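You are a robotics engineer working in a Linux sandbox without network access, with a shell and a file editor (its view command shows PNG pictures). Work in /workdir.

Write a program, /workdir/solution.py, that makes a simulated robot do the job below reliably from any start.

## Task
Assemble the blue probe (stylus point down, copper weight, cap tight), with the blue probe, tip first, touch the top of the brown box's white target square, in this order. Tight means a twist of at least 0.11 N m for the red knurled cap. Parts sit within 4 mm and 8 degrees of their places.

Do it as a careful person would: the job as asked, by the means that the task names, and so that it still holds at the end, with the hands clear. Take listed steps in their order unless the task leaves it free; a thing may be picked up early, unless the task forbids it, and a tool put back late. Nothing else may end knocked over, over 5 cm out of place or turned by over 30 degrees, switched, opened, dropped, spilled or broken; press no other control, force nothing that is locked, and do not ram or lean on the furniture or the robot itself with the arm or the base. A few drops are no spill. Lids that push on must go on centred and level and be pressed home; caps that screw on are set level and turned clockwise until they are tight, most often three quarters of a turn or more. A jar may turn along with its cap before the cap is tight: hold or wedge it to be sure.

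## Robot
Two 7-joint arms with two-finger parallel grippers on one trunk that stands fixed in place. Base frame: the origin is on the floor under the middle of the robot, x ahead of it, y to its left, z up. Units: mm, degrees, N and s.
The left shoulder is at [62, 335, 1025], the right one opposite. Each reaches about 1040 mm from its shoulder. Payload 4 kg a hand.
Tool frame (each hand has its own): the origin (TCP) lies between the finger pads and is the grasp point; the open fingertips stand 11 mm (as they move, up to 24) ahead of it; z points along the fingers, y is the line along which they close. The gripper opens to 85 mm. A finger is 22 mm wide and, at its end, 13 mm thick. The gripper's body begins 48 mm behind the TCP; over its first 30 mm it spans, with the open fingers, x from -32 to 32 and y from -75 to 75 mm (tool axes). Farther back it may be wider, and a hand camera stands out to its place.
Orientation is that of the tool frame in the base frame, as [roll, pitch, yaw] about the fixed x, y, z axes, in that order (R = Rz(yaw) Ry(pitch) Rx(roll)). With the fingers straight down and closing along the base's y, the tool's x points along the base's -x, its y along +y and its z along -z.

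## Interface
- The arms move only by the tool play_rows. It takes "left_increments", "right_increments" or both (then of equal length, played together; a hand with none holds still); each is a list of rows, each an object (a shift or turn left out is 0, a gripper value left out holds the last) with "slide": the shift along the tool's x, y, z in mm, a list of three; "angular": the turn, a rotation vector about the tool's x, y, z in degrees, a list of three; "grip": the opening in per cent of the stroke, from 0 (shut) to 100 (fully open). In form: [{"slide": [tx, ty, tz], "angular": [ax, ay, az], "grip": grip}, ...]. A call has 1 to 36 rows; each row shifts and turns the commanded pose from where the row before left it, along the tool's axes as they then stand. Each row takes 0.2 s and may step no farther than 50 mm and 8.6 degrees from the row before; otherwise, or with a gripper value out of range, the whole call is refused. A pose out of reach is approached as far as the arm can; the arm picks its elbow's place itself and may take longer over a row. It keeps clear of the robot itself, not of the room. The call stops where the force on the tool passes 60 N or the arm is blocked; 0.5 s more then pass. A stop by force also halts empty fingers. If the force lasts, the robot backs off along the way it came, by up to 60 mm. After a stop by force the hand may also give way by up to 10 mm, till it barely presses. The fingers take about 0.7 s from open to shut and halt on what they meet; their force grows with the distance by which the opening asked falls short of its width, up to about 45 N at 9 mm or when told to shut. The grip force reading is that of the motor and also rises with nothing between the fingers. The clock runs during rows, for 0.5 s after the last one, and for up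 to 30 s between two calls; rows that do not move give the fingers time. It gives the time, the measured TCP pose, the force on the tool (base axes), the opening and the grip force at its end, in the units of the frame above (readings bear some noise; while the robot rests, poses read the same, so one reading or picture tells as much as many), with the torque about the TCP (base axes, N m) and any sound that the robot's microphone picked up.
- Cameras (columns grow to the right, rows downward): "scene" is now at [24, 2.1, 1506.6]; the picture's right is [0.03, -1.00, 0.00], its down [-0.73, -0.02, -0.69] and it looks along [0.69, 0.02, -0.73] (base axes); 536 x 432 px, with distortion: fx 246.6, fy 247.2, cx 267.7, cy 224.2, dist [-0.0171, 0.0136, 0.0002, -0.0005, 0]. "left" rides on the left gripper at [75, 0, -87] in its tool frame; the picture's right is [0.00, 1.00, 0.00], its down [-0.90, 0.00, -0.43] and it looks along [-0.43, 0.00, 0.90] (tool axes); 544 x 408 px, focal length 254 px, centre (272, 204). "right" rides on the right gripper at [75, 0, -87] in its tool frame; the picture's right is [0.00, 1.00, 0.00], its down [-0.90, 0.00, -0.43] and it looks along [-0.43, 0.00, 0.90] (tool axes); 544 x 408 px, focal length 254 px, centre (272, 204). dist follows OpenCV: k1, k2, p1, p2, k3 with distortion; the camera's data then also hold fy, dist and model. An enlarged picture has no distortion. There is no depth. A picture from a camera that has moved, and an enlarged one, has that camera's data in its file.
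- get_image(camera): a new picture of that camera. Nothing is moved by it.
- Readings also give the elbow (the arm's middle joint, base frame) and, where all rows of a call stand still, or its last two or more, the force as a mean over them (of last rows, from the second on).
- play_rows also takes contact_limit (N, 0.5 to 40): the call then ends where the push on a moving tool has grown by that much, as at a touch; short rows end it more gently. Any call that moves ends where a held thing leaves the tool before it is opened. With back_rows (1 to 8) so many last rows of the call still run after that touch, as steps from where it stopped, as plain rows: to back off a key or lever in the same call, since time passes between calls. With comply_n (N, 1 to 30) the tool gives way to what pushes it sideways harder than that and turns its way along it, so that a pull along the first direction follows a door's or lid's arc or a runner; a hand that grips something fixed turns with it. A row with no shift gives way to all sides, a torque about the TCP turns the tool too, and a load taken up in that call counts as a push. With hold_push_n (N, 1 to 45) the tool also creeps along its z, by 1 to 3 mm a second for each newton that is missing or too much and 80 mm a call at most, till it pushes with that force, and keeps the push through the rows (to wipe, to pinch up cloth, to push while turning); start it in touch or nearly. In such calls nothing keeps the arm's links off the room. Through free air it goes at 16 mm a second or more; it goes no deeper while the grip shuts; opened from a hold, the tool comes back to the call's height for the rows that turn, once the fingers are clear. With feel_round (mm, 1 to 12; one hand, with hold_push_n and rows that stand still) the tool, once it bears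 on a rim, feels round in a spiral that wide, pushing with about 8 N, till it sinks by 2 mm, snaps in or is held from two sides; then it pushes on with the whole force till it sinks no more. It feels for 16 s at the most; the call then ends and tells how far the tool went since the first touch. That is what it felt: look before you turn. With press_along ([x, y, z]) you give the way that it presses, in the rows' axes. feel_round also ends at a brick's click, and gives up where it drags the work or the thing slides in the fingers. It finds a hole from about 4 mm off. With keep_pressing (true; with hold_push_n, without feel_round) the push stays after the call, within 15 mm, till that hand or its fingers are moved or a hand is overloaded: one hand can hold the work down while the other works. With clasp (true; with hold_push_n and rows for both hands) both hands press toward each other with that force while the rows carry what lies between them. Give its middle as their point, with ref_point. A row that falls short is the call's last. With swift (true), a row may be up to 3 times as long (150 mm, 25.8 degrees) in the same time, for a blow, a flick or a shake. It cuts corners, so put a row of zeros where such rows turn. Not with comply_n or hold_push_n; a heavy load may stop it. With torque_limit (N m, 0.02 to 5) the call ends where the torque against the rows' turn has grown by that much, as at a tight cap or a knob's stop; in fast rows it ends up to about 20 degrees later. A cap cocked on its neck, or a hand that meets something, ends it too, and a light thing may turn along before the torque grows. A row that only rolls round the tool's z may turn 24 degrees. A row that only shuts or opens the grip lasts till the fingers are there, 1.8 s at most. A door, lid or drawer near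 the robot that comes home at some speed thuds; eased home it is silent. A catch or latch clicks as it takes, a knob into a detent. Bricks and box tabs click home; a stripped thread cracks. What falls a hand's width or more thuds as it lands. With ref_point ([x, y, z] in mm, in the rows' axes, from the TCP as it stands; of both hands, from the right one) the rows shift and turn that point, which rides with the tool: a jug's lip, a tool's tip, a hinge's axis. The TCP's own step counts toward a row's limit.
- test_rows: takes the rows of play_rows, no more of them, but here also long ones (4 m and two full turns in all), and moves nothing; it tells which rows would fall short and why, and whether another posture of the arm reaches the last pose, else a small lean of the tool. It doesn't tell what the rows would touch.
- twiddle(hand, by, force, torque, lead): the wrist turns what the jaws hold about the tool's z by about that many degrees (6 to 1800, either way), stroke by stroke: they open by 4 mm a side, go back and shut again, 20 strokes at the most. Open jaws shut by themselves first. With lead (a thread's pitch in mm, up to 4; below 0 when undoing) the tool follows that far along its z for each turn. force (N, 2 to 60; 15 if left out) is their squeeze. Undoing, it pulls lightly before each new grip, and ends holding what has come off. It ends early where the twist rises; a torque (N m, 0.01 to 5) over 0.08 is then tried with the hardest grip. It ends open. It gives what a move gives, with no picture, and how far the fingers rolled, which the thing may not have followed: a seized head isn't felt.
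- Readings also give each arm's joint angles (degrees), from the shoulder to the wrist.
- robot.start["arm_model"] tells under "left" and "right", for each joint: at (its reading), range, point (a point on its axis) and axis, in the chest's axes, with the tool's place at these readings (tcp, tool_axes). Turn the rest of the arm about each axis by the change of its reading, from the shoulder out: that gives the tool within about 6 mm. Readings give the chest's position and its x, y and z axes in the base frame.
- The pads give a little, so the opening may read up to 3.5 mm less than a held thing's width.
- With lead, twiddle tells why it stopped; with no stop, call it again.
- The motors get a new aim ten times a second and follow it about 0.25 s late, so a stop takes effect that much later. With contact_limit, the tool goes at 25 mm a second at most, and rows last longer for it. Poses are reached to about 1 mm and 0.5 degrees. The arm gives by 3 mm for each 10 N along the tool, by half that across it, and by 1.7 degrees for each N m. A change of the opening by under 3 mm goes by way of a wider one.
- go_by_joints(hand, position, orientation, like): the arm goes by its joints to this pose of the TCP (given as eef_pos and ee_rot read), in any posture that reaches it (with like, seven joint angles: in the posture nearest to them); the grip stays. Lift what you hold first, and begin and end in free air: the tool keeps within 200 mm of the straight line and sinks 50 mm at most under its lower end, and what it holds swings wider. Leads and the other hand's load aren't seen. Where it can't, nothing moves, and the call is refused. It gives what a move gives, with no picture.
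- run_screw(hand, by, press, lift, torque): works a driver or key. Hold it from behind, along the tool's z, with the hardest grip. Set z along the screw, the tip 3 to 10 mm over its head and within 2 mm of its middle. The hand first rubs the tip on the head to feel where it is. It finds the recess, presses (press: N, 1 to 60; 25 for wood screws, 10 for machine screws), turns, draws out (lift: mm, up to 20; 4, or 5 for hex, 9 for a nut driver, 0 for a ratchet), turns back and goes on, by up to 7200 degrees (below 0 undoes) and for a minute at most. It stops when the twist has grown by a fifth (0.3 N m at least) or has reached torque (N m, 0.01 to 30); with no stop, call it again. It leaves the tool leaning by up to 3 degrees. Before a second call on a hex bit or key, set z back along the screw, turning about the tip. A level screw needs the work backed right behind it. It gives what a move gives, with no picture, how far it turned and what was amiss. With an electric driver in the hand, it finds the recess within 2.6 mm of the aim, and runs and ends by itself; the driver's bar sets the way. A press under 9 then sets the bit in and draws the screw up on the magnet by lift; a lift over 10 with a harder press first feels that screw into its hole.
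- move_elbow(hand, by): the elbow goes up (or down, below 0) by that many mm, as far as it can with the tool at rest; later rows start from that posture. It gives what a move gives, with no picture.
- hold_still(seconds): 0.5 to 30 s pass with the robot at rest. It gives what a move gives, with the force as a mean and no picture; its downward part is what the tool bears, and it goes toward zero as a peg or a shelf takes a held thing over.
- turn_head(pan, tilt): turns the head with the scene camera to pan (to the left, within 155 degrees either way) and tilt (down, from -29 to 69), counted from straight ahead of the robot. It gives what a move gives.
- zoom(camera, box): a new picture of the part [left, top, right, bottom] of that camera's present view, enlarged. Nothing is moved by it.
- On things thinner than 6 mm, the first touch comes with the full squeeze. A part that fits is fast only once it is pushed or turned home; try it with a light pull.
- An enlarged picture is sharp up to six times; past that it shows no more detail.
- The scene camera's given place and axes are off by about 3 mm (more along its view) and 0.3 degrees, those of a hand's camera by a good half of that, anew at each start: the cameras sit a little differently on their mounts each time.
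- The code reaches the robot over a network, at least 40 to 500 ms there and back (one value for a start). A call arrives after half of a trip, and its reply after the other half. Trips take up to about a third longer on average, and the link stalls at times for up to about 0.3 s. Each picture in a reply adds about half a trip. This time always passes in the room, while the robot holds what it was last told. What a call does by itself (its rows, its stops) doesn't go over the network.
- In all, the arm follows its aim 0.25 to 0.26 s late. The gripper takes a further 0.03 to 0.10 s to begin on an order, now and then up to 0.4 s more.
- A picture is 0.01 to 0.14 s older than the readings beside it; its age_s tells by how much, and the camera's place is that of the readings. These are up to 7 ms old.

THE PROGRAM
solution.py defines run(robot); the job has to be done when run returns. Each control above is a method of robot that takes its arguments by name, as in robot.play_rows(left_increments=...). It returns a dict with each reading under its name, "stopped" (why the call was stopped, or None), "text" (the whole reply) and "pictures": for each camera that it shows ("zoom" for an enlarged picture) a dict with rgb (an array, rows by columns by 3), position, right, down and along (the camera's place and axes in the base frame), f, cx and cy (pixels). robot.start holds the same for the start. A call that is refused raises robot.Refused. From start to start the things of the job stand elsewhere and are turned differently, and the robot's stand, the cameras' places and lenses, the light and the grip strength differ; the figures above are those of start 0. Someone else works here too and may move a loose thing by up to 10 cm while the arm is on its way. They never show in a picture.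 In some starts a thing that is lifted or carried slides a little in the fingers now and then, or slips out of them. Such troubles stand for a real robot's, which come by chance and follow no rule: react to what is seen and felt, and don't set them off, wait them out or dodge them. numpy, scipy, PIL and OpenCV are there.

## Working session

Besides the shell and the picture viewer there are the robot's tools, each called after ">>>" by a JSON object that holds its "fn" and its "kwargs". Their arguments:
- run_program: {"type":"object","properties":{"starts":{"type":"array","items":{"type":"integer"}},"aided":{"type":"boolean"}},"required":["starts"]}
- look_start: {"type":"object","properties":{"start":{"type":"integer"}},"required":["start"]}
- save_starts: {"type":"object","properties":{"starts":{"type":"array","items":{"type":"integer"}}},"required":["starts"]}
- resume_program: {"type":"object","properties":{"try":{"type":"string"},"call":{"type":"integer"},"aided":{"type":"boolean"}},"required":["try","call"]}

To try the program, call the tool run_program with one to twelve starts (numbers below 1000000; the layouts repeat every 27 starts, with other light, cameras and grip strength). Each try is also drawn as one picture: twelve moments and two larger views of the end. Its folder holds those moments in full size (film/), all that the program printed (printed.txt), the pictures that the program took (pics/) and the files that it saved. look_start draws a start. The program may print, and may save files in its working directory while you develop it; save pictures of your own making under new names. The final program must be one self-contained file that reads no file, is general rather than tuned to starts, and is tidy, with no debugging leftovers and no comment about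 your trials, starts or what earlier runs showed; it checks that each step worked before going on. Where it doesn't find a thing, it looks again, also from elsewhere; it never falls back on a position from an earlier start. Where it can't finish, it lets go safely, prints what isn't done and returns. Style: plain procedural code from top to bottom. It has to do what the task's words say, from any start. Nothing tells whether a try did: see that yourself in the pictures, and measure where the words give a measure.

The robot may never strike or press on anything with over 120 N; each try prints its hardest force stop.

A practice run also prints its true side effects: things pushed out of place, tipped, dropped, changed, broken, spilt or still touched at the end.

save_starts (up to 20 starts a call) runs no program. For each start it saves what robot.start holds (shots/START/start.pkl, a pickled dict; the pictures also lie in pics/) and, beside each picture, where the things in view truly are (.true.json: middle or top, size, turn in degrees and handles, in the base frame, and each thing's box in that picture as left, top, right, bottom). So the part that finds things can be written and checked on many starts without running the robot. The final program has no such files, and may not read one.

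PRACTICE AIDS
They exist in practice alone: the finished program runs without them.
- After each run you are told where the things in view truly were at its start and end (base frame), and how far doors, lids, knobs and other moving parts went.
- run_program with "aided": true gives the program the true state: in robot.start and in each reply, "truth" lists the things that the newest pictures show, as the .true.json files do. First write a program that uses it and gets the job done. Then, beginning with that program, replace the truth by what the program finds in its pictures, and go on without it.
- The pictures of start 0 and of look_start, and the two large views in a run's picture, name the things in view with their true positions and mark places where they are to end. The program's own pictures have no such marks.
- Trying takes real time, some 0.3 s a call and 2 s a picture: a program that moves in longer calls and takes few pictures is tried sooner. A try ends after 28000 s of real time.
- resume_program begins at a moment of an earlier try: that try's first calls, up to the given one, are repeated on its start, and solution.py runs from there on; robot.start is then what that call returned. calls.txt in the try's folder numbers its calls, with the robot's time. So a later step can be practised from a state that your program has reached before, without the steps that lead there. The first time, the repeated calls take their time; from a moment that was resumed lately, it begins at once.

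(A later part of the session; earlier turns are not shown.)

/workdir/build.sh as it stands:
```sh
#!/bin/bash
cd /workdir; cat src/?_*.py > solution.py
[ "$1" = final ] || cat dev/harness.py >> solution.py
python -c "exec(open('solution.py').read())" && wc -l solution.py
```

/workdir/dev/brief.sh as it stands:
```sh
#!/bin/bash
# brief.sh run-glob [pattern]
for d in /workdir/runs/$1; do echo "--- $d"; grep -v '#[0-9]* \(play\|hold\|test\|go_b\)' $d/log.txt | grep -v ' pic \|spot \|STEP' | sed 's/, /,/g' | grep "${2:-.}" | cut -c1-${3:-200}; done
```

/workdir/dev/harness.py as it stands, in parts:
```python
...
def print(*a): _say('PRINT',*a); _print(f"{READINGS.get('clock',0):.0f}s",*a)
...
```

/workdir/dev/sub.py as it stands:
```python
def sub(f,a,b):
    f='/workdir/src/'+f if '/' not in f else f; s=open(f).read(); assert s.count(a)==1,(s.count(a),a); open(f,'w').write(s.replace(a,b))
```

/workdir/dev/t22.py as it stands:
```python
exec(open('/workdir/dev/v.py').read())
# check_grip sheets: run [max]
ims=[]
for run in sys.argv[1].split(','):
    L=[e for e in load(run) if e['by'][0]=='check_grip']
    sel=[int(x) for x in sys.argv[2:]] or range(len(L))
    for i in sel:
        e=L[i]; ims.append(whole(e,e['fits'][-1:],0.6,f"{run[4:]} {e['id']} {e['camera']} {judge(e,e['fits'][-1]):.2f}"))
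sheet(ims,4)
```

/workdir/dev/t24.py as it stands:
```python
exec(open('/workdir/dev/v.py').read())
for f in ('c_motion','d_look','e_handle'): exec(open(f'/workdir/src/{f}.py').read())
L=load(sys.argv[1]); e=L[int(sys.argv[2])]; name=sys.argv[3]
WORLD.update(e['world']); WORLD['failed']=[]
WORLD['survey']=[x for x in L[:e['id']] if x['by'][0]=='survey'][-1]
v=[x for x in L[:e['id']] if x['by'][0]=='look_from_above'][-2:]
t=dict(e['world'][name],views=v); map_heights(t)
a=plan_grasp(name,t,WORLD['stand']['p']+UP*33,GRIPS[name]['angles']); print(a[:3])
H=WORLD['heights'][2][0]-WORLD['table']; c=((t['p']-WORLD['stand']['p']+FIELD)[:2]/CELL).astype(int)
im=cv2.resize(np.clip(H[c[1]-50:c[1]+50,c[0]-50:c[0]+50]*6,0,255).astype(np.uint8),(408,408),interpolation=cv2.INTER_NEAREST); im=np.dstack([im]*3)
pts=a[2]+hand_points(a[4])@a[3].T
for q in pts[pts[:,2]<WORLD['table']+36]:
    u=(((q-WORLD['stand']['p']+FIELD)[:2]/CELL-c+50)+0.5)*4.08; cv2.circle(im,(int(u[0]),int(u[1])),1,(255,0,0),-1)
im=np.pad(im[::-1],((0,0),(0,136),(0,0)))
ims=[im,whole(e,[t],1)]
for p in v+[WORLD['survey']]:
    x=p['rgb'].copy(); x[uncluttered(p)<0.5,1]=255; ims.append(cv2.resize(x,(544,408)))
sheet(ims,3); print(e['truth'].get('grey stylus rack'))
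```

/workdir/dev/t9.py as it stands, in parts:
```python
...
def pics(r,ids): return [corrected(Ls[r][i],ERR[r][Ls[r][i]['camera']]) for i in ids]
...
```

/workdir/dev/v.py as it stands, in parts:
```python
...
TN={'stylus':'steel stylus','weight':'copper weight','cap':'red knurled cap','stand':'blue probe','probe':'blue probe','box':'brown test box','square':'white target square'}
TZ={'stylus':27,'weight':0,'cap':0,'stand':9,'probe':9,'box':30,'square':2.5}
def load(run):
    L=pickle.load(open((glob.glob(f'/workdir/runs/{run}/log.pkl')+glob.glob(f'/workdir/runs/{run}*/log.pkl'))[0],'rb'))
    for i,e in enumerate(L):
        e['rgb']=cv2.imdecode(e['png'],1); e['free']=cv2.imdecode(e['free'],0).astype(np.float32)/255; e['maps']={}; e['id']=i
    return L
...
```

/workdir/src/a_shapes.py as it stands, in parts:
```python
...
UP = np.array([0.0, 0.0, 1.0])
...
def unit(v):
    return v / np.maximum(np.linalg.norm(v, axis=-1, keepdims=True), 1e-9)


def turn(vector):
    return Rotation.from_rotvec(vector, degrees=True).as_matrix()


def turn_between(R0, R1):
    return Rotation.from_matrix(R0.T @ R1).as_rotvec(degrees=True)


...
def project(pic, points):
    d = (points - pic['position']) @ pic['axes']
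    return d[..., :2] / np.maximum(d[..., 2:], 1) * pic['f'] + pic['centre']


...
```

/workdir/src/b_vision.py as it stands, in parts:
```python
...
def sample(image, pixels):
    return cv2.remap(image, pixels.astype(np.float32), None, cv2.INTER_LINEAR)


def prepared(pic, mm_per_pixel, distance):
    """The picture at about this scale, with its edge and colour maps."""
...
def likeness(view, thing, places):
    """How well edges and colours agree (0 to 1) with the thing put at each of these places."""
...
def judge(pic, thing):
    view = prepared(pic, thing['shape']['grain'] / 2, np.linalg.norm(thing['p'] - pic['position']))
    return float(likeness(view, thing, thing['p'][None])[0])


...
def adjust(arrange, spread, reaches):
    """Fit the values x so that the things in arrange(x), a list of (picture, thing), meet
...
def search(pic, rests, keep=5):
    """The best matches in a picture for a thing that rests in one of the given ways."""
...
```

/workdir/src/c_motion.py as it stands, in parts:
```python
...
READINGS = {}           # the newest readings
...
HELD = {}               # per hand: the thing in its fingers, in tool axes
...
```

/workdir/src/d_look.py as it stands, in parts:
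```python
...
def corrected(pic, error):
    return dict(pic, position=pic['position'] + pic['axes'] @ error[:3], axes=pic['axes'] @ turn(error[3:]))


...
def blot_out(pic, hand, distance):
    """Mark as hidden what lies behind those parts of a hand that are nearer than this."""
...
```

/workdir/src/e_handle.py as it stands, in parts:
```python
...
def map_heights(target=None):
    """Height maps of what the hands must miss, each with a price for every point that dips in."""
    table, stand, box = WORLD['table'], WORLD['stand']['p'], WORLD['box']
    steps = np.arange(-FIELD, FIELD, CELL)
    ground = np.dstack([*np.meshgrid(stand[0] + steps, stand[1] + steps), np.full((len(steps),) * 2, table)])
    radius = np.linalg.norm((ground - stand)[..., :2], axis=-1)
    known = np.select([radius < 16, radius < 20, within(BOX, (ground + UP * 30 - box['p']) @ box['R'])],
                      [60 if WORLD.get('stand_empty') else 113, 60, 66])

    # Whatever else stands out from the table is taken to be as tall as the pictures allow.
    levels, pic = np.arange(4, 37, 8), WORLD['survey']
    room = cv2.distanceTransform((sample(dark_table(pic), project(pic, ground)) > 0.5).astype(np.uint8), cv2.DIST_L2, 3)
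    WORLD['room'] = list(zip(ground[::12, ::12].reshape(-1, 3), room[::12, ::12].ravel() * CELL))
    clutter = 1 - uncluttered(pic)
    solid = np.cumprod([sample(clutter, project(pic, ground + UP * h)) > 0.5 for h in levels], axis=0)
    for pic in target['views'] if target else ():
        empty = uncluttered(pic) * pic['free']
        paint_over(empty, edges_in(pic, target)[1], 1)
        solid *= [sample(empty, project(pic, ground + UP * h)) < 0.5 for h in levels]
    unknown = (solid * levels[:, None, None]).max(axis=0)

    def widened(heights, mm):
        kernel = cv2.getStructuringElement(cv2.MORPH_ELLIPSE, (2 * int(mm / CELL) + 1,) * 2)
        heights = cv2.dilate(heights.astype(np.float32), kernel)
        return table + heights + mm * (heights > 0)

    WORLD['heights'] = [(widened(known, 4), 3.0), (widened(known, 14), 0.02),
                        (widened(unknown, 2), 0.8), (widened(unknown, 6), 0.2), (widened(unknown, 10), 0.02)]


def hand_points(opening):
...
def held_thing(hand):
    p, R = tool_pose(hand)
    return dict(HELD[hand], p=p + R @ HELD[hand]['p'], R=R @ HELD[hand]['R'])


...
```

View /workdir/pics/a.png

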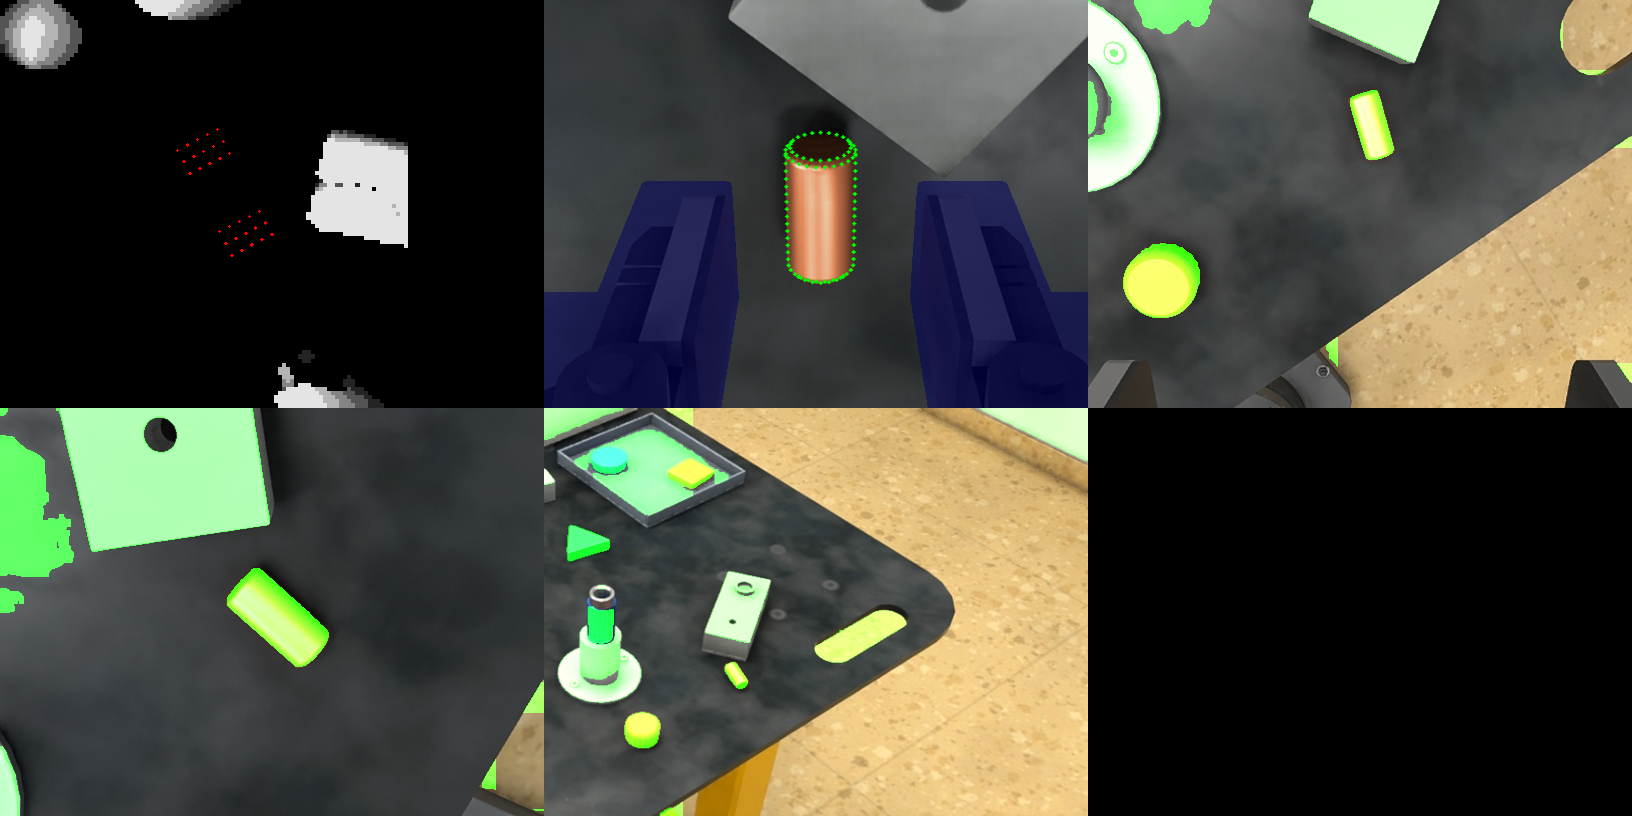

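```bash
cd /workdir && python - <<'EOF'
exec(open('/workdir/dev/sub.py').read())
sub('e_handle.py',"solid = np.cumprod([sample(clutter, project(pic, ground + UP * h)) > 0.5 for h in levels], axis=0)","solid = np.array([sample(clutter, project(pic, ground + UP * h)) > 0.5 for h in levels])")
sub('e_handle.py',"solid *= [sample","solid &= [sample")
EOF
python dev/t24.py 020_start10 45 weight; (python dev/t23.py '018_start1[023]' > /tmp/o1 2>&1 &  python dev/t23.py '020_*' > /tmp/o2 2>&1; wait; cat /tmp/o1 /tmp/o2 | sed 's/score.*grasp/grasp/')
```

```text
(np.float64(3.234474485250556), 'left', array([650.98281929, -64.47841464, 826.05807191]))
{'name': 'grey stylus rack', 'centre': [742.0, -56.0, 818.0], 'size': [100.0, 44.0, 36.0], 'yaw': -12.0, 'tilt': 0, 'foot_top_z': [800.0, 836.0]}
018_start10 12 stylus  grasp 0.0 left open 32 z[ 0.3  -0.17 -0.94] shift nan
018_start10 22 stylus lying grasp 14.6 right open 32 z[ 0.22 -0.13 -0.97] shift 9.5
018_start10 31 weight lying grasp 3.0 right open 32 z[ 0.09  0.15 -0.98] shift 0.0
018_start10 40 weight lying grasp 3.1 right open 32 z[ 0.1   0.15 -0.98] shift 0.0
018_start10 49 weight lying grasp 2.9 right open 32 z[ 0.09  0.15 -0.98] shift 0.0
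018_start10 59 weight lying grasp 3.2 right open 32 z[ 0.1   0.15 -0.98] shift 0.0
018_start10 68 weight lying grasp 3.0 right open 32 z[ 0.1   0.15 -0.98] shift 0.0
018_start10 77 weight lying grasp 3.2 right open 32 z[ 0.1   0.15 -0.98] shift 0.0
018_start12 12 stylus  grasp 0.0 left open 32 z[ 0.32 -0.12 -0.94] shift nan
018_start12 21 weight  grasp 1.2 left open 32 z[ 0.17 -0.3  -0.94] shift nan
018_start12 28 weight lying grasp 13.0 right open 32 z[ 0.07  0.17 -0.98] shift 0.6
018_start12 34 weight lying grasp 13.3 right open 32 z[ 0.06  0.16 -0.98] shift 0.6
018_start12 40 weight lying grasp 12.3 right open 32 z[ 0.07  0.17 -0.98] shift 0.7
018_start12 46 weight lying grasp 0.0 right open 32 z[ 0.  0. -1.] shift 0.0
018_start12 54 cap  grasp 0.0 left open 49 z[ 0.13 -0.11 -0.98] shift nan
018_start13 12 stylus  grasp 0.0 right open 32 z[ 0.22  0.26 -0.94] shift nan
018_start13 21 weight  grasp 0.7 right open 32 z[ 0.    0.34 -0.94] shift nan
018_start13 29 cap  grasp 0.2 right open 49 z[ 0.    0.17 -0.98] shift nan
020_start10 stylus no guess
020_start10 22 stylus  grasp 0.0 left open 32 z[ 0.3  -0.17 -0.94] shift nan
020_start10 31 weight lying grasp 2.9 right open 32 z[ 0.07  0.17 -0.98] shift 0.1
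020_start10 39 weight lying grasp 2.6 right open 32 z[ 0.06  0.16 -0.98] shift 0.1
020_start10 45 weight lying grasp 3.2 left open 32 z[ 0.15  0.08 -0.99] shift 0.0
020_start10 51 weight lying grasp 2.1 right open 32 z[-0. -0. -1.] shift 0.0
020_start10 57 weight lying grasp 3.3 left open 32 z[ 0.15  0.08 -0.99] shift 0.0
020_start10 65 cap  grasp 0.0 left open 49 z[ 0.17 -0.03 -0.98] shift nan
020_start14 12 stylus  grasp 0.0 left open 32 z[ 0.3  -0.17 -0.94] shift nan
020_start14 21 weight  grasp 1.6 right open 32 z[ 0.3   0.17 -0.94] shift nan
020_start14 29 cap  grasp 0.1 left open 49 z[ 0.16 -0.06 -0.98] shift nan
020_start15 12 stylus  grasp 0.1 left open 32 z[ 0.26 -0.22 -0.94] shift nan
020_start15 21 weight  grasp 1.4 right open 32 z[ 0.12  0.32 -0.94] shift nan
020_start15 29 cap  grasp 0.0 right open 49 z[ 0.16  0.06 -0.98] shift nan
020_start23 12 stylus  grasp 0.0 left open 32 z[ 0.22 -0.26 -0.94] shift nan
020_start23 23 weight lying grasp 0.0 right open 32 z[ 0.  0. -1.] shift 0.0
020_start23 31 cap  grasp 0.0 right open 49 z[ 0.15  0.09 -0.98] shift nan
```

```bash
cd /workdir && python - <<'EOF'
exec(open('/workdir/dev/sub.py').read())
sub('e_handle.py',"""        heights = cv2.dilate(heights.astype(np.float32), kernel)
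        return table + heights + mm * (heights > 0)
""","""        heights = cv2.dilate(heights.astype(np.float32), kernel)
        heights += mm * (heights > 0)
        if target and 34 < target['p'][2] - table < 80:     # what it rests on is not in the way
            support = 30 if target['p'][2] - table < 64 else 60
            heights[(heights > support) & (heights < support + 22)] = support
        return table + heights
""")
EOF
./build.sh; python dev/t23.py '018_start1[0]' | head -2; cat runs/020_start14/log.txt | awk '$1>160 && $1<226' | grep -v '#' | cut -c1-200 | sed 's/, /,/g'
```

```text
1454 solution.py
018_start10 12 stylus  score 0.70 err [-0.6  0.8  0.2] grasp 0.0 left open 32 z[ 0.3  -0.17 -0.94] shift nan
018_start10 22 stylus lying score 0.42 err [0.8 3.6 0.3] grasp 2.7 right open 32 z[ 0.07 -0.04 -1.  ] shift 0.0
 173.1 pic 15 right uppermost_part<insert<insert_stylus
 173.1 uppermost stylus
 173.1 === STEP insert_weight after call 84
 175.1 pic 16 right uppermost_part<insert<insert_weight
 175.1 uppermost stylus
 180.8 pic 17 scene survey<pictures_near<spot
 180.8 spot box p[722.6,171.4,860.7] tilt 0.0 score 0.85 ERR[-0.4,-1.6,0.7] truetilt 0
 180.8 pic 18 scene survey<pictures_near<locate
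 191.9 pic 19 left look_from_above<inspect<locate
 197.9 pic 20 left look_from_above<inspect<locate
 197.9 inspect [680.0,-36.0,845.0] weight p[681.7,-36.7,844.7] tilt 0.3 score 0.64 ERR[-0.3,0.3,0.7] truetilt 0
 197.9 plan_grasp 0.1 right [676.5,-39.7,867.3] z [0.3,0.17,-0.94] x [0.81,0.47,0.34] 32
 217.9 pic 21 right take<pick_up<insert
 225.3 lifted [-1.5,0.0,21.8] 20.2 true_inhand[-2.2,0.1,22.6]
```

>>> {"fn": "run_program", "kwargs": {"starts": [10,16,17,18,19,20], "aided": true}}

```text
start 10: the program ran to its end; ended at 669 s after 306 calls; force stops 0; side effects: none; picture: runs/022_start10/film.png
truly, at the start (base frame, mm): steel stylus middle [716.0, -51.0, 839.0], turned -12.0 degrees; copper weight middle [733.0, -132.0, 807.0], turned -21.0 degrees; red knurled cap middle [578.0, 23.0, 809.0], turned 72.0 degrees; blue probe middle [651.0, 71.0, 879.0], turned -45.0 degrees; white target square middle [521.0, 257.0, 866.0], turned 130.0 degrees; green target square middle [506.0, 244.0, 862.0], turned -63.0 degrees; blue target square middle [568.0, 242.0, 862.0], turned -55.0 degrees; brown test box middle [548.0, 222.0, 830.0], turned -54.0 degrees; grey stylus rack middle [742.0, -56.0, 818.0], turned -12.0 degrees
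truly, at the end (base frame, mm): steel stylus middle [650.0, 71.0, 845.0], turned -38.0 degrees; red knurled cap middle [650.0, 71.0, 916.0], turned 45.0 degrees; blue probe middle [650.0, 71.0, 879.0], turned -62.0 degrees; white target square middle [521.0, 256.0, 866.0], turned 130.0 degrees
truly, parts that move: blue camera button slides from 0 (shut) to 4 (open) mm: -0 at the start, -0 to -0 on the way, -0 at the end
670s Done: the probe is assembled, has touched the white square and stands in its holder.
306 calls 52 pics real 951s cpu 30s

start 16: the program ran to its end; ended at 728 s after 338 calls; force stops 0; side effects: none; picture: runs/022_start16/film.png
truly, at the start (base frame, mm): steel stylus middle [586.0, -41.0, 839.0], turned -73.0 degrees; copper weight middle [601.0, -92.0, 844.0], turned -73.0 degrees; red knurled cap middle [508.0, -27.0, 809.0], turned 122.0 degrees; blue probe middle [560.0, 40.0, 879.0], turned -90.0 degrees; white target square middle [601.0, 217.0, 862.0], turned -119.0 degrees; blue target square middle [607.0, 249.0, 862.0], turned -114.0 degrees; green target square middle [577.0, 303.0, 862.0], turned -122.0 degrees; brown test box middle [580.0, 256.0, 830.0], turned -114.0 degrees; grey stylus rack middle [593.0, -67.0, 818.0], turned -73.0 degrees
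truly, at the end (base frame, mm): steel stylus middle [560.0, 41.0, 845.0], turned -60.0 degrees; copper weight middle [560.0, 41.0, 894.0], turned -66.0 degrees; red knurled cap middle [560.0, 41.0, 916.0], turned 163.0 degrees; blue probe middle [560.0, 41.0, 879.0], turned -103.0 degrees; white target square middle [601.0, 217.0, 862.0], turned -119.0 degrees
truly, parts that move: blue camera button slides from 0 (shut) to 4 (open) mm: -0 at the start, -0 to -0 on the way, -0 at the end; green start button slides from 0 (shut) to 4 (open) mm: -0 at the start, -0 to -0 on the way, -0 at the end; black stop button slides from 0 (shut) to 4 (open) mm: -0 at the start, -0 to -0 on the way, -0 at the end
728s Done: the probe is assembled, has touched the white square and stands in its holder.
338 calls 54 pics real 984s cpu 32s

start 17: the program ran to its end; ended at 658 s after 300 calls; force stops 0; side effects: none; picture: runs/022_start17/film.png
truly, at the start (base frame, mm): steel stylus middle [584.0, -98.0, 839.0], turned -142.0 degrees; copper weight middle [542.0, -131.0, 844.0], turned -142.0 degrees; red knurled cap middle [588.0, 144.0, 809.0], turned -9.0 degrees; blue probe middle [566.0, -14.0, 879.0], turned -135.0 degrees; white target square middle [756.0, 61.0, 862.0], turned -158.0 degrees; red test square middle [499.0, -364.0, 809.0], turned -37.0 degrees; grey stylus rack middle [563.0, -115.0, 818.0], turned -142.0 degrees; green test triangle middle [611.0, -205.0, 807.0], turned -25.0 degrees; grey sample tray middle [548.0, -371.0, 810.0], turned -45.0 degrees; blue target square middle [734.0, 33.0, 862.0], turned -159.0 degrees; green target square middle [752.0, 93.0, 862.0], turned -167.0 degrees; brown test box middle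 [721.0, 57.0, 830.0], turned -158.0 degrees; blue test disc middle [598.0, -378.0, 810.0], turned -45.0 degrees; aluminium gauge cube middle [672.0, -304.0, 815.0], turned -57.0 degrees; brass test cylinder middle [693.0, -226.0, 820.0], turned -45.0 degrees
truly, at the end (base frame, mm): steel stylus middle [567.0, -14.0, 845.0], turned -132.0 degrees; copper weight middle [567.0, -14.0, 894.0], turned -132.0 degrees; red knurled cap middle [567.0, -14.0, 916.0], turned -49.0 degrees; blue probe middle [567.0, -14.0, 879.0], turned -136.0 degrees; white target square middle [756.0, 61.0, 862.0], turned -158.0 degrees
truly, parts that move: blue camera button slides from 0 (shut) to 4 (open) mm: -0 at the start, -0 to -0 on the way, -0 at the end; green start button slides from 0 (shut) to 4 (open) mm: -0 at the start, -0 to -0 on the way, -0 at the end; red power switch turns from 0 (shut) to 90 (open) degrees: 90 at the start, 90 to 90 on the way, 90 at the end
658s Done: the probe is assembled, has touched the white square and stands in its holder.
300 calls 52 pics real 946s cpu 31s

start 18: the program ran to its end; ended at 616 s after 302 calls; force stops 0; side effects: none; picture: runs/022_start18/film.png
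truly, at the start (base frame, mm): steel stylus middle [603.0, -197.0, 839.0], turned -118.0 degrees; copper weight middle [578.0, -244.0, 844.0], turned -118.0 degrees; red knurled cap middle [544.0, -127.0, 809.0], turned 40.0 degrees; blue probe middle [560.0, -60.0, 879.0], turned -90.0 degrees; white target square middle [535.0, 117.0, 865.0], turned -11.0 degrees; green target square middle [510.0, 137.0, 862.0], turned -80.0 degrees; blue target square middle [568.0, 117.0, 862.0], turned -72.0 degrees; brown test box middle [544.0, 105.0, 830.0], turned -72.0 degrees
truly, at the end (base frame, mm): steel stylus middle [560.0, -60.0, 845.0], turned -109.0 degrees; copper weight middle [560.0, -60.0, 894.0], turned -108.0 degrees; red knurled cap middle [560.0, -60.0, 916.0], turned 0.0 degrees; blue probe middle [560.0, -60.0, 879.0], turned -102.0 degrees; white target square middle [534.0, 117.0, 865.0], turned -11.0 degrees
truly, parts that move: blue camera button slides from 0 (shut) to 4 (open) mm: -0 at the start, -0 to -0 on the way, -0 at the end; green start button slides from 0 (shut) to 4 (open) mm: -0 at the start, -0 to -0 on the way, -0 at the end; white reset button slides from 0 (shut) to 4 (open) mm: -0 at the start, -0 to -0 on the way, -0 at the end
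616s Done: the probe is assembled, has touched the white square and stands in its holder.
302 calls 52 pics real 880s cpu 30s

start 19: the program ran to its end; ended at 920 s after 396 calls; force stops 0; side effects: none; picture: runs/022_start19/film.png
truly, at the start (base frame, mm): steel stylus middle [619.0, -20.0, 839.0], turned -134.0 degrees; copper weight middle [582.0, -58.0, 844.0], turned -134.0 degrees; red knurled cap middle [443.0, -32.0, 809.0], turned -116.0 degrees; blue probe middle [566.0, 57.0, 879.0], turned -135.0 degrees; white target square middle [645.0, 213.0, 862.0], turned 116.0 degrees; blue target square middle [672.0, 174.0, 862.0], turned -165.0 degrees; brown test box middle [660.0, 199.0, 830.0], turned -164.0 degrees; green target square middle [695.0, 231.0, 862.0], turned -172.0 degrees; red test square middle [499.0, -293.0, 809.0], turned -37.0 degrees; green test triangle middle [611.0, -134.0, 807.0], turned -25.0 degrees; grey stylus rack middle [600.0, -40.0, 818.0], turned -134.0 degrees; grey sample tray middle [548.0, -300.0, 810.0], turned -45.0 degrees; blue test disc middle [598.0, -307.0, 810.0], turned -45.0 degrees; brass test cylinder middle [693.0, -155.0, 820.0], turned -45.0 degrees; aluminium gauge cube middle [672.0, -233.0, 815.0], turned -57.0 degrees; black stop button middle [686.0, -389.0, 877.0], slid to -0.0 (shut 0.0, open 4.0)
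truly, at the end (base frame, mm): copper weight middle [566.0, 56.0, 894.0], turned 19.0 degrees; red knurled cap middle [566.0, 56.0, 916.0], turned -106.0 degrees; blue probe middle [566.0, 56.0, 879.0], turned -136.0 degrees; white target square middle [645.0, 213.0, 862.0], turned 116.0 degrees
truly, parts that move: black stop button slides from 0 (shut) to 4 (open) mm: -0 at the start, -0 to -0 on the way, -0 at the end; green start button slides from 0 (shut) to 4 (open) mm: -0 at the start, -0 to -0 on the way, -0 at the end; white reset button slides from 0 (shut) to 4 (open) mm: -0 at the start, -0 to -0 on the way, -0 at the end; blue camera button slides from 0 (shut) to 4 (open) mm: -0 at the start, -0 to -0 on the way, -0 at the end
321s Setback: the left hand was stopped: stopped in row 1 (left hand): the held thing left the tool; the commanded pose is now the measured one
920s Done: the probe is assembled, has touched the white square and stands in its holder.
396 calls 62 pics real 1173s cpu 42s

start 20: the program ran to its end; ended at 628 s after 297 calls; force stops 0; side effects: none; picture: runs/022_start20/film.png
truly, at the start (base frame, mm): steel stylus middle [495.0, 82.0, 839.0], turned -90.0 degrees; copper weight middle [507.0, 43.0, 844.0], turned 173.0 degrees; red knurled cap middle [596.0, -11.0, 809.0], turned 89.0 degrees; blue probe middle [560.0, 140.0, 879.0], turned -90.0 degrees; white target square middle [536.0, 268.0, 865.0], turned -136.0 degrees; grey stylus rack middle [495.0, 55.0, 818.0], turned -90.0 degrees; green target square middle [513.0, 315.0, 862.0], turned -96.0 degrees; blue target square middle [564.0, 279.0, 862.0], turned -89.0 degrees; brown test box middle [537.0, 274.0, 830.0], turned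 -88.0 degrees
truly, at the end (base frame, mm): steel stylus middle [560.0, 140.0, 845.0], turned -57.0 degrees; copper weight middle [560.0, 140.0, 894.0], turned -161.0 degrees; red knurled cap middle [560.0, 140.0, 916.0], turned 120.0 degrees; blue probe middle [560.0, 140.0, 879.0], turned -88.0 degrees; white target square middle [536.0, 268.0, 865.0], turned -136.0 degrees
truly, parts that move: blue camera button slides from 0 (shut) to 4 (open) mm: -0 at the start, -0 to -0 on the way, -0 at the end; green start button slides from 0 (shut) to 4 (open) mm: -0 at the start, -0 to -0 on the way, -0 at the end
284s Setback: the right hand was stopped: out of reach
628s Done: the probe is assembled, has touched the white square and stands in its holder.
297 calls 51 pics real 874s cpu 30s
```

```bash
cd /workdir && dev/brief.sh '022_start19' '.' 190 | sed -n '14,36p'; dev/brief.sh '022_start1[0678]' 'grip\|REF\|---' 150 | sed 's/p\[[^]]*\] tilt/tilt/'; awk '$1>275 && $1<300' runs/022_start20/log.txt | sed 's/, /,/g' | cut -c1-330 
```

```text
 319.8 lifted [-1.9,0.0,24.0] 19.9 true_inhand[-9.2,-12.4,51.5]
 320.9 PRINT Setback: the left hand was stopped: stopped in row 1 (left hand): the held thing left the tool; the commanded pose is now the measured one
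 333.6 uppermost stylus
 359.7 inspect [739.0,129.0,807.0] weight p[737.1,128.7,807.2] tilt 90.3 score 0.78 ERR[0.1,-0.3,0.2] truetilt 90
 359.7 plan_grasp 3.2 left [742.8,121.8,825.1] z [0.0,-0.0,-1.0] x [0.63,-0.77,0.0] 32
 359.7 plan_shift 3.1 left [737.1,128.7,825.0] z [0.0,0.0,-1.0] x [0.63,-0.77,0.0] 32.0
 381.9 lifted [-9.2,-0.0,17.6] 90.2 true_inhand[-9.6,-0.4,17.6]
 385.6 #198 REFUSED go_by_joints it found no way there; nothing moved
 417.0 grip [-9.3,-0.3,17.8] 91.4 true_inhand[-9.8,0.4,18.3] weight p[566.3,56.8,994.5] tilt 1.2 score 0.53 ERR[0.3,0.8,0.5] truetilt 0
 444.1 uppermost weight
 466.6 inspect [441.0,-32.0,810.0] cap p[442.4,-32.4,810.0] tilt 0.3 score 0.93 ERR[-0.6,-0.4,1.0] truetilt 0
 466.6 plan_grasp 0.1 right [441.7,-34.3,828.2] z [0.06,0.16,-0.98] x [0.34,0.93,0.17] 49
 489.6 lifted [-0.4,-0.0,17.6] 10.2 true_inhand[-0.8,0.3,18.3]
 516.9 grip [-1.5,0.0,18.3] 10.1 true_inhand[-0.3,0.3,18.0] cap p[563.5,59.0,956.5] tilt 0.1 score 0.62 ERR[-0.5,-1.0,-0.5] truetilt 0
 556.8 inspect [566.0,57.0,922.0] cap p[565.1,56.9,922.6] tilt 1.3 score 0.83 ERR[0.1,-0.1,2.6] truetilt 0
 556.8 cap_on [-0.6,-0.0,34.1]
 659.9    #295 twid l [565.0,57.0,936.6] [180.0,1.0,140.0] F[-0.4,-0.3,0.6] gap 45.9 j[5,49,-50,67,36,78,168] ['fingers rolled: 900.0','strokes: 6']
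 697.2    #296 twid l [565.2,56.7,936.0] [-180.0,-1.0,-46.0] F[0.7,-0.3,0.8] gap 45.9 j[23,40,-9,68,6,70,13] ['fingers rolled: 171.0','strokes: 4','stopped: the twist at the wrist rose to th
 735.6 inspect [566.0,57.0,922.0] cap p[565.0,56.6,916.5] tilt 0.9 score 0.83 ERR[0.0,-0.4,0.5] truetilt 0
 735.6 cap_on [-0.7,-0.3,28.0]
 749.4 inspect [566.0,57.0,922.0] cap p[565.1,56.8,915.9] tilt 1.2 score 0.83 ERR[0.1,-0.2,-0.1] truetilt 0
 749.4 cap_on [-0.6,-0.1,27.4]
 770.8 inspect [646.0,214.0,867.0] square p[645.0,213.1,864.6] tilt 0.9 score 0.86 ERR[-0.0,0.2,0.1] truetilt 0
--- /workdir/runs/022_start10
 140.5 grip [-2.3,-0.1,21.9] 19.1 true_inhand[-2.5,-0.3,23.5] stylus tilt 0.5 score 0.54 ERR[-0.4,-0.1,1.6] truetilt 1
 196.7 #111 REFUSED go_by_joints it found no way there; nothing moved
 196.7 #112 REFUSED go_by_joints it found no way there; nothing moved
 226.0 grip [-8.2,0.2,23.5] 75.9 true_inhand[-8.3,-0.3,23.3] weight tilt 3.9 score 0.83 ERR[0.5,-0.2,0.1] truetilt 175
 291.2 #162 REFUSED go_by_joints it found no way there; nothing moved
 312.1 grip [-1.2,-0.0,17.5] 10.4 true_inhand[-1.5,0.1,17.6] cap tilt 0.2 score 0.65 ERR[0.3,0.0,0.2] truetilt 0
 578.8 grip [-2.9,0.2,12.1] 85.1 true_inhand[-3.6,0.0,11.9] probe tilt 0.2 score 0.58 ERR[0.3,0.2,0.7] truetilt 0
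 626.2 grip [-2.9,0.2,12.5] 85.0 true_inhand[-2.9,-0.5,12.6] probe tilt 0.2 score 0.55 ERR[0.3,-0.6,0.0] truetilt 0
--- /workdir/runs/022_start16
 150.1 grip [-1.6,0.2,21.5] 17.8 true_inhand[-2.0,-0.2,21.7] stylus tilt 2.0 score 0.42 ERR[0.2,-0.4,0.4] truetilt 2
 229.4 grip [-4.2,0.2,24.5] 21.9 true_inhand[-3.3,-0.4,24.1] weight tilt 1.5 score 0.63 ERR[0.4,-0.8,-0.7] truetilt 0
 315.2 grip [-2.8,0.0,17.1] 10.5 true_inhand[-1.4,-0.5,16.8] cap tilt 0.2 score 0.54 ERR[0.0,-1.5,-0.5] truetilt 1
 349.9 grip [-3.1,-0.0,15.6] 10.9 true_inhand[-0.9,0.2,14.4] cap tilt 0.6 score 0.52 ERR[-0.9,-1.8,-1.6] truetilt 1
 648.3 grip [-1.9,-0.0,11.6] 85.3 true_inhand[-2.0,-0.3,11.6] probe tilt 0.2 score 0.68 ERR[0.2,-0.2,0.1] truetilt 0
 684.0 grip [-2.0,0.1,11.6] 85.3 true_inhand[-2.2,-0.2,12.2] probe tilt 0.1 score 0.64 ERR[-0.1,-0.6,0.3] truetilt 0
--- /workdir/runs/022_start17
 130.2 grip [-1.1,0.0,21.5] 22.1 true_inhand[-1.2,-0.4,22.3] stylus tilt 1.7 score 0.58 ERR[0.0,-0.5,0.7] truetilt 1
 209.1 grip [-2.3,0.3,23.1] 21.4 true_inhand[-2.6,-0.1,22.8] weight tilt 1.0 score 0.61 ERR[0.5,-0.1,-0.1] truetilt 0
 283.6 grip [-2.8,-0.0,20.1] 13.2 true_inhand[-2.6,0.3,20.5] cap tilt 2.5 score 0.72 ERR[0.1,0.3,0.3] truetilt 1
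 574.1 grip [-0.3,0.1,11.5] 84.7 true_inhand[-0.9,-0.4,11.2] probe tilt 0.5 score 0.53 ERR[0.1,-0.5,0.6] truetilt 0
 610.2 grip [-0.7,-0.0,10.9] 84.4 true_inhand[-0.9,0.1,11.2] probe tilt 0.2 score 0.59 ERR[-0.1,0.3,0.2] truetilt 0
--- /workdir/runs/022_start18
 121.9 grip [-2.1,-0.1,20.9] 20.9 true_inhand[-2.1,-0.1,21.2] stylus tilt 0.5 score 0.45 ERR[-0.1,-0.0,0.3] truetilt 1
 197.5 grip [-2.3,-0.2,23.0] 21.9 true_inhand[-2.1,-0.1,23.7] weight tilt 1.8 score 0.60 ERR[-0.5,-0.1,0.6] truetilt 0
 250.9 #158 REFUSED go_by_joints it found no way there; nothing moved
 255.2 #160 REFUSED go_by_joints it found no way there; nothing moved
 269.3 grip [-1.4,-0.1,19.1] 10.5 true_inhand[-1.9,-0.4,18.9] cap tilt 0.2 score 0.66 ERR[0.6,-0.1,-0.2] truetilt 1
 538.1 grip [-2.3,-0.0,12.9] 84.9 true_inhand[-2.6,0.2,13.5] probe tilt 0.4 score 0.70 ERR[-0.4,-0.3,0.4] truetilt 0
 572.8 grip [-2.3,-0.1,12.9] 84.9 true_inhand[-2.3,-0.1,12.2] probe tilt 0.2 score 0.62 ERR[0.3,0.6,-0.0] truetilt 0
 275.4    #159 play l [559.6,140.3,980.7] [-180.0,-11.0,-20.0] F[-0.9,0.0,0.6] gap 30.5 j[-1,30,-36,84,22,60,-18] 
 275.4 #160 REFUSED go_by_joints it found no way there; nothing moved
 279.9    #161 go_b r [341.2,-196.3,1091.6] [180.0,0.0,26.0] F[0.5,0.3,0.0] gap 85.3 j[-2,1,-28,97,0,81,0] 
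 279.9 #162 REFUSED go_by_joints it found no way there; nothing moved
 283.5    #163 play r [403.5,169.9,1037.2] [178.0,-52.0,-16.0] F[0.3,0.0,-0.2] gap 85.3 j[75,43,-6,64,55,86,-108] ['right hand out of reach,approached as far as the arm can: row 14 (row 14: the arm would meet the other arm; short by 27.0 mm and 5.0 degrees)']
 283.5 PRINT Setback: the right hand was stopped: out of reach
 284.6 pic 30 left check_grip<bring_over<fit_into
 291.3    #166 go_b r [274.0,-587.7,1150.4] [-180.0,-0.0,-50.0] F[0.1,0.6,0.5] gap 85.3 j[-43,2,8,84,0,92,0] 
 291.3 grip [-2.2,-0.1,17.7] 13.9 true_inhand[-2.2,0.6,17.9] cap p[561.2,139.6,962.2] tilt 3.4 score 0.70 ERR[0.2,0.6,0.2] truetilt 1
 291.3    #167 test left ok
 292.6    #168 play l [559.4,140.6,978.8] [-180.0,-14.0,-20.0] F[0.0,-0.2,-0.3] gap 30.5 j[-2,28,-36,89,22,54,-19] 
 293.6    #169 play l [559.9,140.1,964.6] [-180.0,-14.0,-20.0] F[0.3,0.1,-1.1] gap 30.5 j[-2,29,-35,90,23,52,-19] 
 295.1    #170 play l [560.1,139.9,949.4] [-180.0,-14.0,-20.0] F[-0.6,1.1,-0.6] gap 30.5 j[-1,30,-34,91,24,50,-20] 
 295.9    #171 play l [557.8,139.6,949.9] [-180.0,-14.0,-20.0] F[1.1,0.1,-0.3] gap 30.5 j[-1,30,-34,92,24,50,-20] 
 296.7    #172 play l [557.6,140.6,950.0] [-180.0,-14.0,-20.0] F[-0.5,0.5,-0.4] gap 30.5 j[-1,30,-34,92,24,50,-20] 
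 298.9    #173 play l [557.7,140.9,938.9] [180.0,-14.0,-20.0] F[-1.5,0.2,2.0] gap 30.5 j[-1,31,-34,93,24,49,-21] 
```

```bash
cd /workdir && cat > dev/t25.py <<'EOF'
import sys,re,glob
# count pokes (stops by force) per run and hardest readings
for d in sorted(glob.glob('/workdir/runs/'+sys.argv[1])):
    step=None; out={}
    for l in open(d+'/log.txt'):
        if '=== STEP' in l: step=l.split('STEP')[1].split()[0]
        if 'changed by as much' in l: out.setdefault(step,[]).append(re.search(r'\[[^,]*, [^,]*, ([^\]]*)\]',l).group(1))
    print(d.split('/')[-1],out)
EOF
python dev/t25.py '02[02]_*'; python dev/t22.py 022_start10,022_start16,022_start17,022_start19 0 2 4 6
```

```text
020_start10 {'insert_stylus': ['944.2'], 'insert_weight': ['852.2', '825.7'], 'touch_square': ['939.2']}
020_start14 {'insert_weight': ['943.9'], 'touch_square': ['934.2']}
020_start15 {'insert_stylus': ['943.9'], 'insert_weight': ['943.8'], 'touch_square': ['935.9']}
020_start23 {'insert_stylus': ['946.8', '946.7', '943.8'], 'insert_weight': ['928.7'], 'touch_square': ['935.8']}
022_start10 {'insert_stylus': ['944.4'], 'touch_square': ['939.0']}
022_start16 {'insert_stylus': ['944.1'], 'close_probe': ['943.6', '943.5', '942.0', '942.3', '942.1', '941.7', '942.3'], 'touch_square': ['934.7']}
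022_start17 {'insert_stylus': ['943.7'], 'insert_weight': ['944.4'], 'touch_square': ['933.6']}
022_start18 {'insert_stylus': ['944.7'], 'insert_weight': ['944.0'], 'touch_square': ['937.8']}
022_start19 {'insert_stylus': ['951.3', '951.0', '951.2', '952.4', '951.1', '950.7', '950.7', '950.8', '951.3', '944.4'], 'close_probe': ['944.4'], 'touch_square': ['933.9']}
022_start20 {'insert_stylus': ['943.9'], 'touch_square': ['937.0']}
```

View /workdir/pics/a.png

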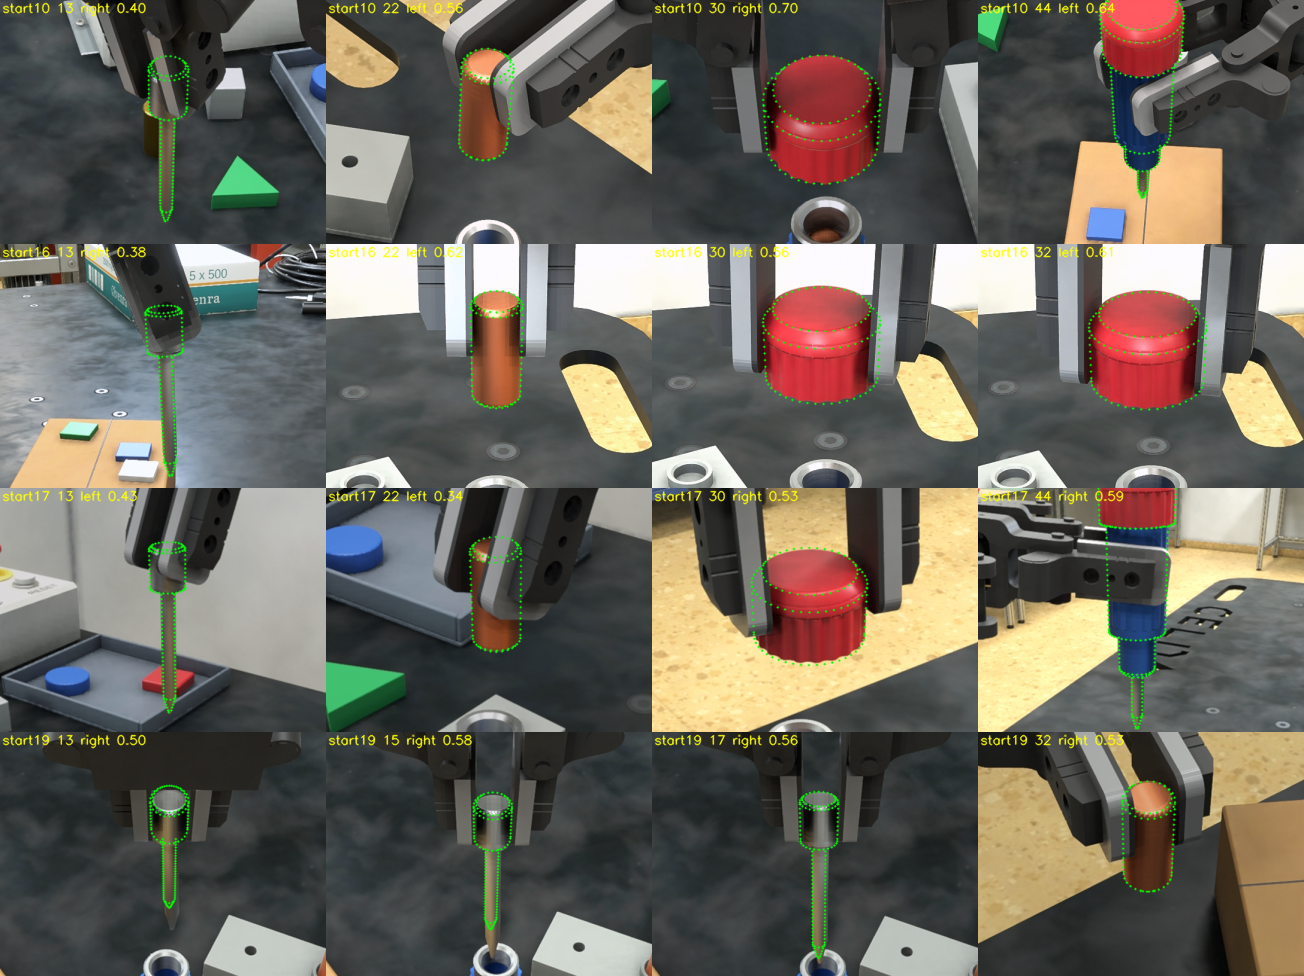

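```bash
cd /workdir && cat > dev/t26.py <<'EOF'
exec(open('/workdir/dev/v.py').read())
for f in ('c_motion','d_look','e_handle'): exec(open(f'/workdir/src/{f}.py').read())
from multiprocessing import Pool
def cases(pat):
    out=[]
    for run in sorted(glob.glob('/workdir/runs/'+pat)):
        L=load(os.path.basename(run))
        for e in L:
            if e['by'][0]!='check_grip' or e['camera'] not in e['held']: continue
            h=e['camera']; s=L[e['id']-1]; s=s if s['by'][0]=='check_grip' and s['camera']!=h else None
            tr=e['truth'].get(TN[e['held'][h]['name']])
            if tr and e['gap'][h]>e['held'][h]['width']-4: out.append((os.path.basename(run),e,s,tr))
    return out
def setup(e,s):
    h=e['camera']; p,R=e['tool'][h]
    READINGS.update({h+'_eef_pos':p,h+'_ee_rot':Rotation.from_matrix(R).as_euler('xyz',degrees=True),h+'_finger_gap':e['gap'][h]}); HELD.clear(); HELD[h]=dict(e['held'][h])
    t=held_thing(h)
    if s is not None: blot_out(s,h,np.linalg.norm(t['p']-s['position']))
    return h,t,R
def err(t,tr,R):
    d=t['p']-t['R'][:,2]*TZ[t['name']]-tr['centre']; y=R[:,1]; x=np.cross(y,UP)
    tl=np.degrees(np.arccos(abs(t['R'][2,2]))); return np.array([d@x,d@y,d[2],tl-min(tr['tilt'],180-tr['tilt'])])
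exec(open('/workdir/dev/fitv.py').read())
C=cases(sys.argv[1])
def one(i):
    run,e,s,tr=C[i]; h,t,R=setup(e,s); pics=[e]+([s] if s is not None else []); out=[err(t,tr,R)]
    base=new_fit(t,pics,R[:,1]); out+=[err(e['fits'][-1],tr,R),err(base,tr,R)]
    for sunk,sw in ((4,0),(0,7),(3,-12)):
        f=new_fit(dict(t,p=t['p']+UP*sunk,R=turn(R[:,1]*sw)@t['R']),pics,R[:,1]); d=err(f,tr,R); d[3]=np.linalg.norm(turn_between(f['R'],base['R'])[:2]); out.append(d)
    side=abs(unit(t['p']-s['position'])@R[:,1]) if s is not None else -1
    return np.array(out),f"{run[2:]} {e['id']} {t['name']} {side:.2f}"
with Pool(4) as P: res=P.map(one,range(len(C)))
np.set_printoptions(precision=1,suppress=True,linewidth=200)
for n in ('stylus','weight','cap','probe'):
    A=np.array([a for a,t in res if n in t and np.abs(a[2,:3]).max()<20]); print(n,len(A),'rms prior/logged/new/sunk/swung/both',*np.sqrt((A**2).mean(0)))
for a,t in res:
    if np.abs(a[2:,[0,1]]).max()>1.5 or np.abs(a[2:,3]).max()>3 or np.abs(a[2:,2]).max()>2.5: print(t,*a)
EOF
cat > dev/fitv.py <<'EOF'
def new_fit(thing, pics, across):
    plane = np.column_stack([np.cross(across, thing['R'][:, 2]), across, thing['R'][:, 2]])
    shifts = np.array([[x, 0, z] for x in range(-10, 11) for z in range(-14, 15)]) @ plane.T
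    guesses = []
    for swing in range(-30, 31, 2):
        swung, merit = dict(thing, R=turn(across * swing) @ thing['R']), 0
        for pic, coarse in zip(pics, (0.8, 1.6)):
            view = prepared(pic, thing['shape']['grain'] * coarse, np.linalg.norm(thing['p'] - pic['position']))
            merit = merit + likeness(view, swung, thing['p'] + shifts)
        guesses.append(dict(swung, p=thing['p'] + shifts[merit.argmax()], merit=merit.max()))
    guesses.sort(key=lambda guess: -guess['merit'])
    def fit(start, give, sway, bonus):
        def arrange(x):
            moved = dict(start, p=start['p'] + plane @ x[:3], R=turn(plane @ x[3:6]) @ start['R'])
            return [(pics[0], moved)] + [(corrected(pic, np.r_[x[6:], 0, 0, 0, 0]), moved) for pic in pics[1:]]
        spread = np.array([give, 0.3, give, 1, sway, 0.1, 1.2, 1.2])
        x = adjust(arrange, spread, np.array([3, 2, 1.5, 1, 1]) * thing['shape']['grain'])
        pairs = arrange(x)
        return dict(pairs[0][1], score=np.mean([judge(*pair) for pair in pairs]) + bonus - 0.005 * np.sum((x / spread) ** 2))
    fits = [fit(thing, 0.35, 0.7, 0.04)] + [fit(g, 2, 3, 0) for g in guesses[:4]]
    return max(fits, key=lambda f: f['score'])
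EOF
nproc; time python dev/t26.py '02[02]_*'
```

```text
2
stylus 13 rms prior/logged/new/sunk/swung/both [3.9 0.6 0.7 6.8] [2.9 0.5 1.2 4.3] [3.2 0.5 3.6 3.2] [3.8 0.5 2.7 1.9] [5.4 0.5 4.8 3.9] [4.3 0.5 1.7 3.1]
weight 11 rms prior/logged/new/sunk/swung/both [0.6 0.4 3.6 2.2] [0.5 0.4 0.5 1. ] [0.4 0.4 0.5 0.3] [1.1 0.4 0.7 4.5] [1.1 0.4 0.8 5.1] [1.1 0.4 0.8 4.6]
cap 11 rms prior/logged/new/sunk/swung/both [0.7 0.4 1.7 0.9] [0.9 0.4 0.7 1.1] [1.3 0.4 1.2 5.3] [ 1.8  0.4  2.1 10.1] [1.6 0.4 1.7 9.4] [ 1.8  0.4  2.1 11.1]
probe 20 rms prior/logged/new/sunk/swung/both [0.5 0.3 0.4 0.2] [0.3 0.4 0.4 0.3] [0.5 0.4 0.4 0.2] [0.4 0.4 0.3 0.2] [0.4 0.4 0.4 0.2] [0.3 0.4 0.4 0.2]
0_start10 15 stylus 0.33 [108.4  84.9 146.4  -1.7] [102.8  85.  159.6   6.5] [108.6  84.8 160.3  -0.7] [ 91.9  84.9 163.4  18.2] [106.4  84.9 160.7   3.9] [104.4  84.9 161.    7.4]
0_start14 14 stylus 0.58 [ 0.4 -0.1  0.8 -0.7] [ 0.4  0.2  0.7 -0.5] [ 0.4  0.1  0.7 -0.6] [0.3 0.1 4.7 0.3] [ 0.7  0.1 -0.3  1.2] [0.5 0.1 0.5 0.2]
0_start23 14 stylus 0.53 [-0.1 -0.2  0.2 -0.8] [ 2.9 -0.2  0.3  4.1] [ 11.6  -0.2 -13.   11.3] [13.5 -0.2 -8.1  5.9] [ 16.1  -0.2 -12.7   9.3] [15.6 -0.1 -5.8 10.8]
2_start10 14 stylus 0.54 [ 0.6  0.3  0.9 -0.7] [ 0.3  0.2  1.6 -0.5] [ 0.6  0.1  0.9 -0.6] [0.3 0.1 1.  0.4] [ 10.6   0.3 -11.4   9.4] [0.3 0.1 1.3 0.3]
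2_start16 23 weight 0.00 [-0.  -0.6  0.   0.1] [ 0.9 -0.4 -0.7  1.5] [ 0.1 -0.6  0.   0.2] [-3.2 -0.6  1.8 14.8] [-3.1 -0.6  2.3 15.7] [-3.3 -0.6  2.3 14.8]
2_start16 31 cap 0.16 [-0.1  0.6 -2.2 -0.8] [ 1.4  0.5 -0.5 -0.8] [ 3.7  0.5 -2.4 17.4] [ 1.2  0.5 -0.5 18.2] [ 0.9  0.6 -0.2 17.3] [ 1.1  0.6 -0.4 18.2]
2_start16 33 cap 0.15 [ 1.4 -0.2 -3.  -0.8] [ 2.  -0.2 -1.6 -0.4] [ 1.6 -0.2 -2.8 -0.7] [ 3.6 -0.2 -2.9 21.5] [ 3.6 -0.2 -3.1 20.8] [ 3.5 -0.2 -2.7 21.4]
2_start18 31 cap 0.01 [-0.6  0.4  0.  -0.9] [-0.5  0.3 -0.2 -0.8] [-0.6  0.3 -0.  -0.9] [-0.6  0.3 -0.2  0.1] [-0.6  0.3 -0.2  0.3] [-1.9  0.3  0.2 15.6]
2_start20 23 weight 0.77 [-0.9  0.4 11.8 -3.9] [-0.4  0.2  0.5 -0.3] [-0.1  0.3  0.1 -0. ] [-0.7  0.5  1.   1.4] [ 1.1  0.5 -0.1  5.5] [-0.2  0.3  0.4  0. ]
2_start20 30 cap -1.00 [-0.9  0.3 -0.5 -0.8] [-0.3  0.3  0.2  2.4] [-0.7  0.3 -0.4 -0.8] [ 4.2  0.3 -6.2 17.8] [-3.4  0.3  4.3 15.3] [ 4.2  0.3 -6.2 17.8]
real	2m10.248s
user	3m55.397s
sys	0m15.086s
```

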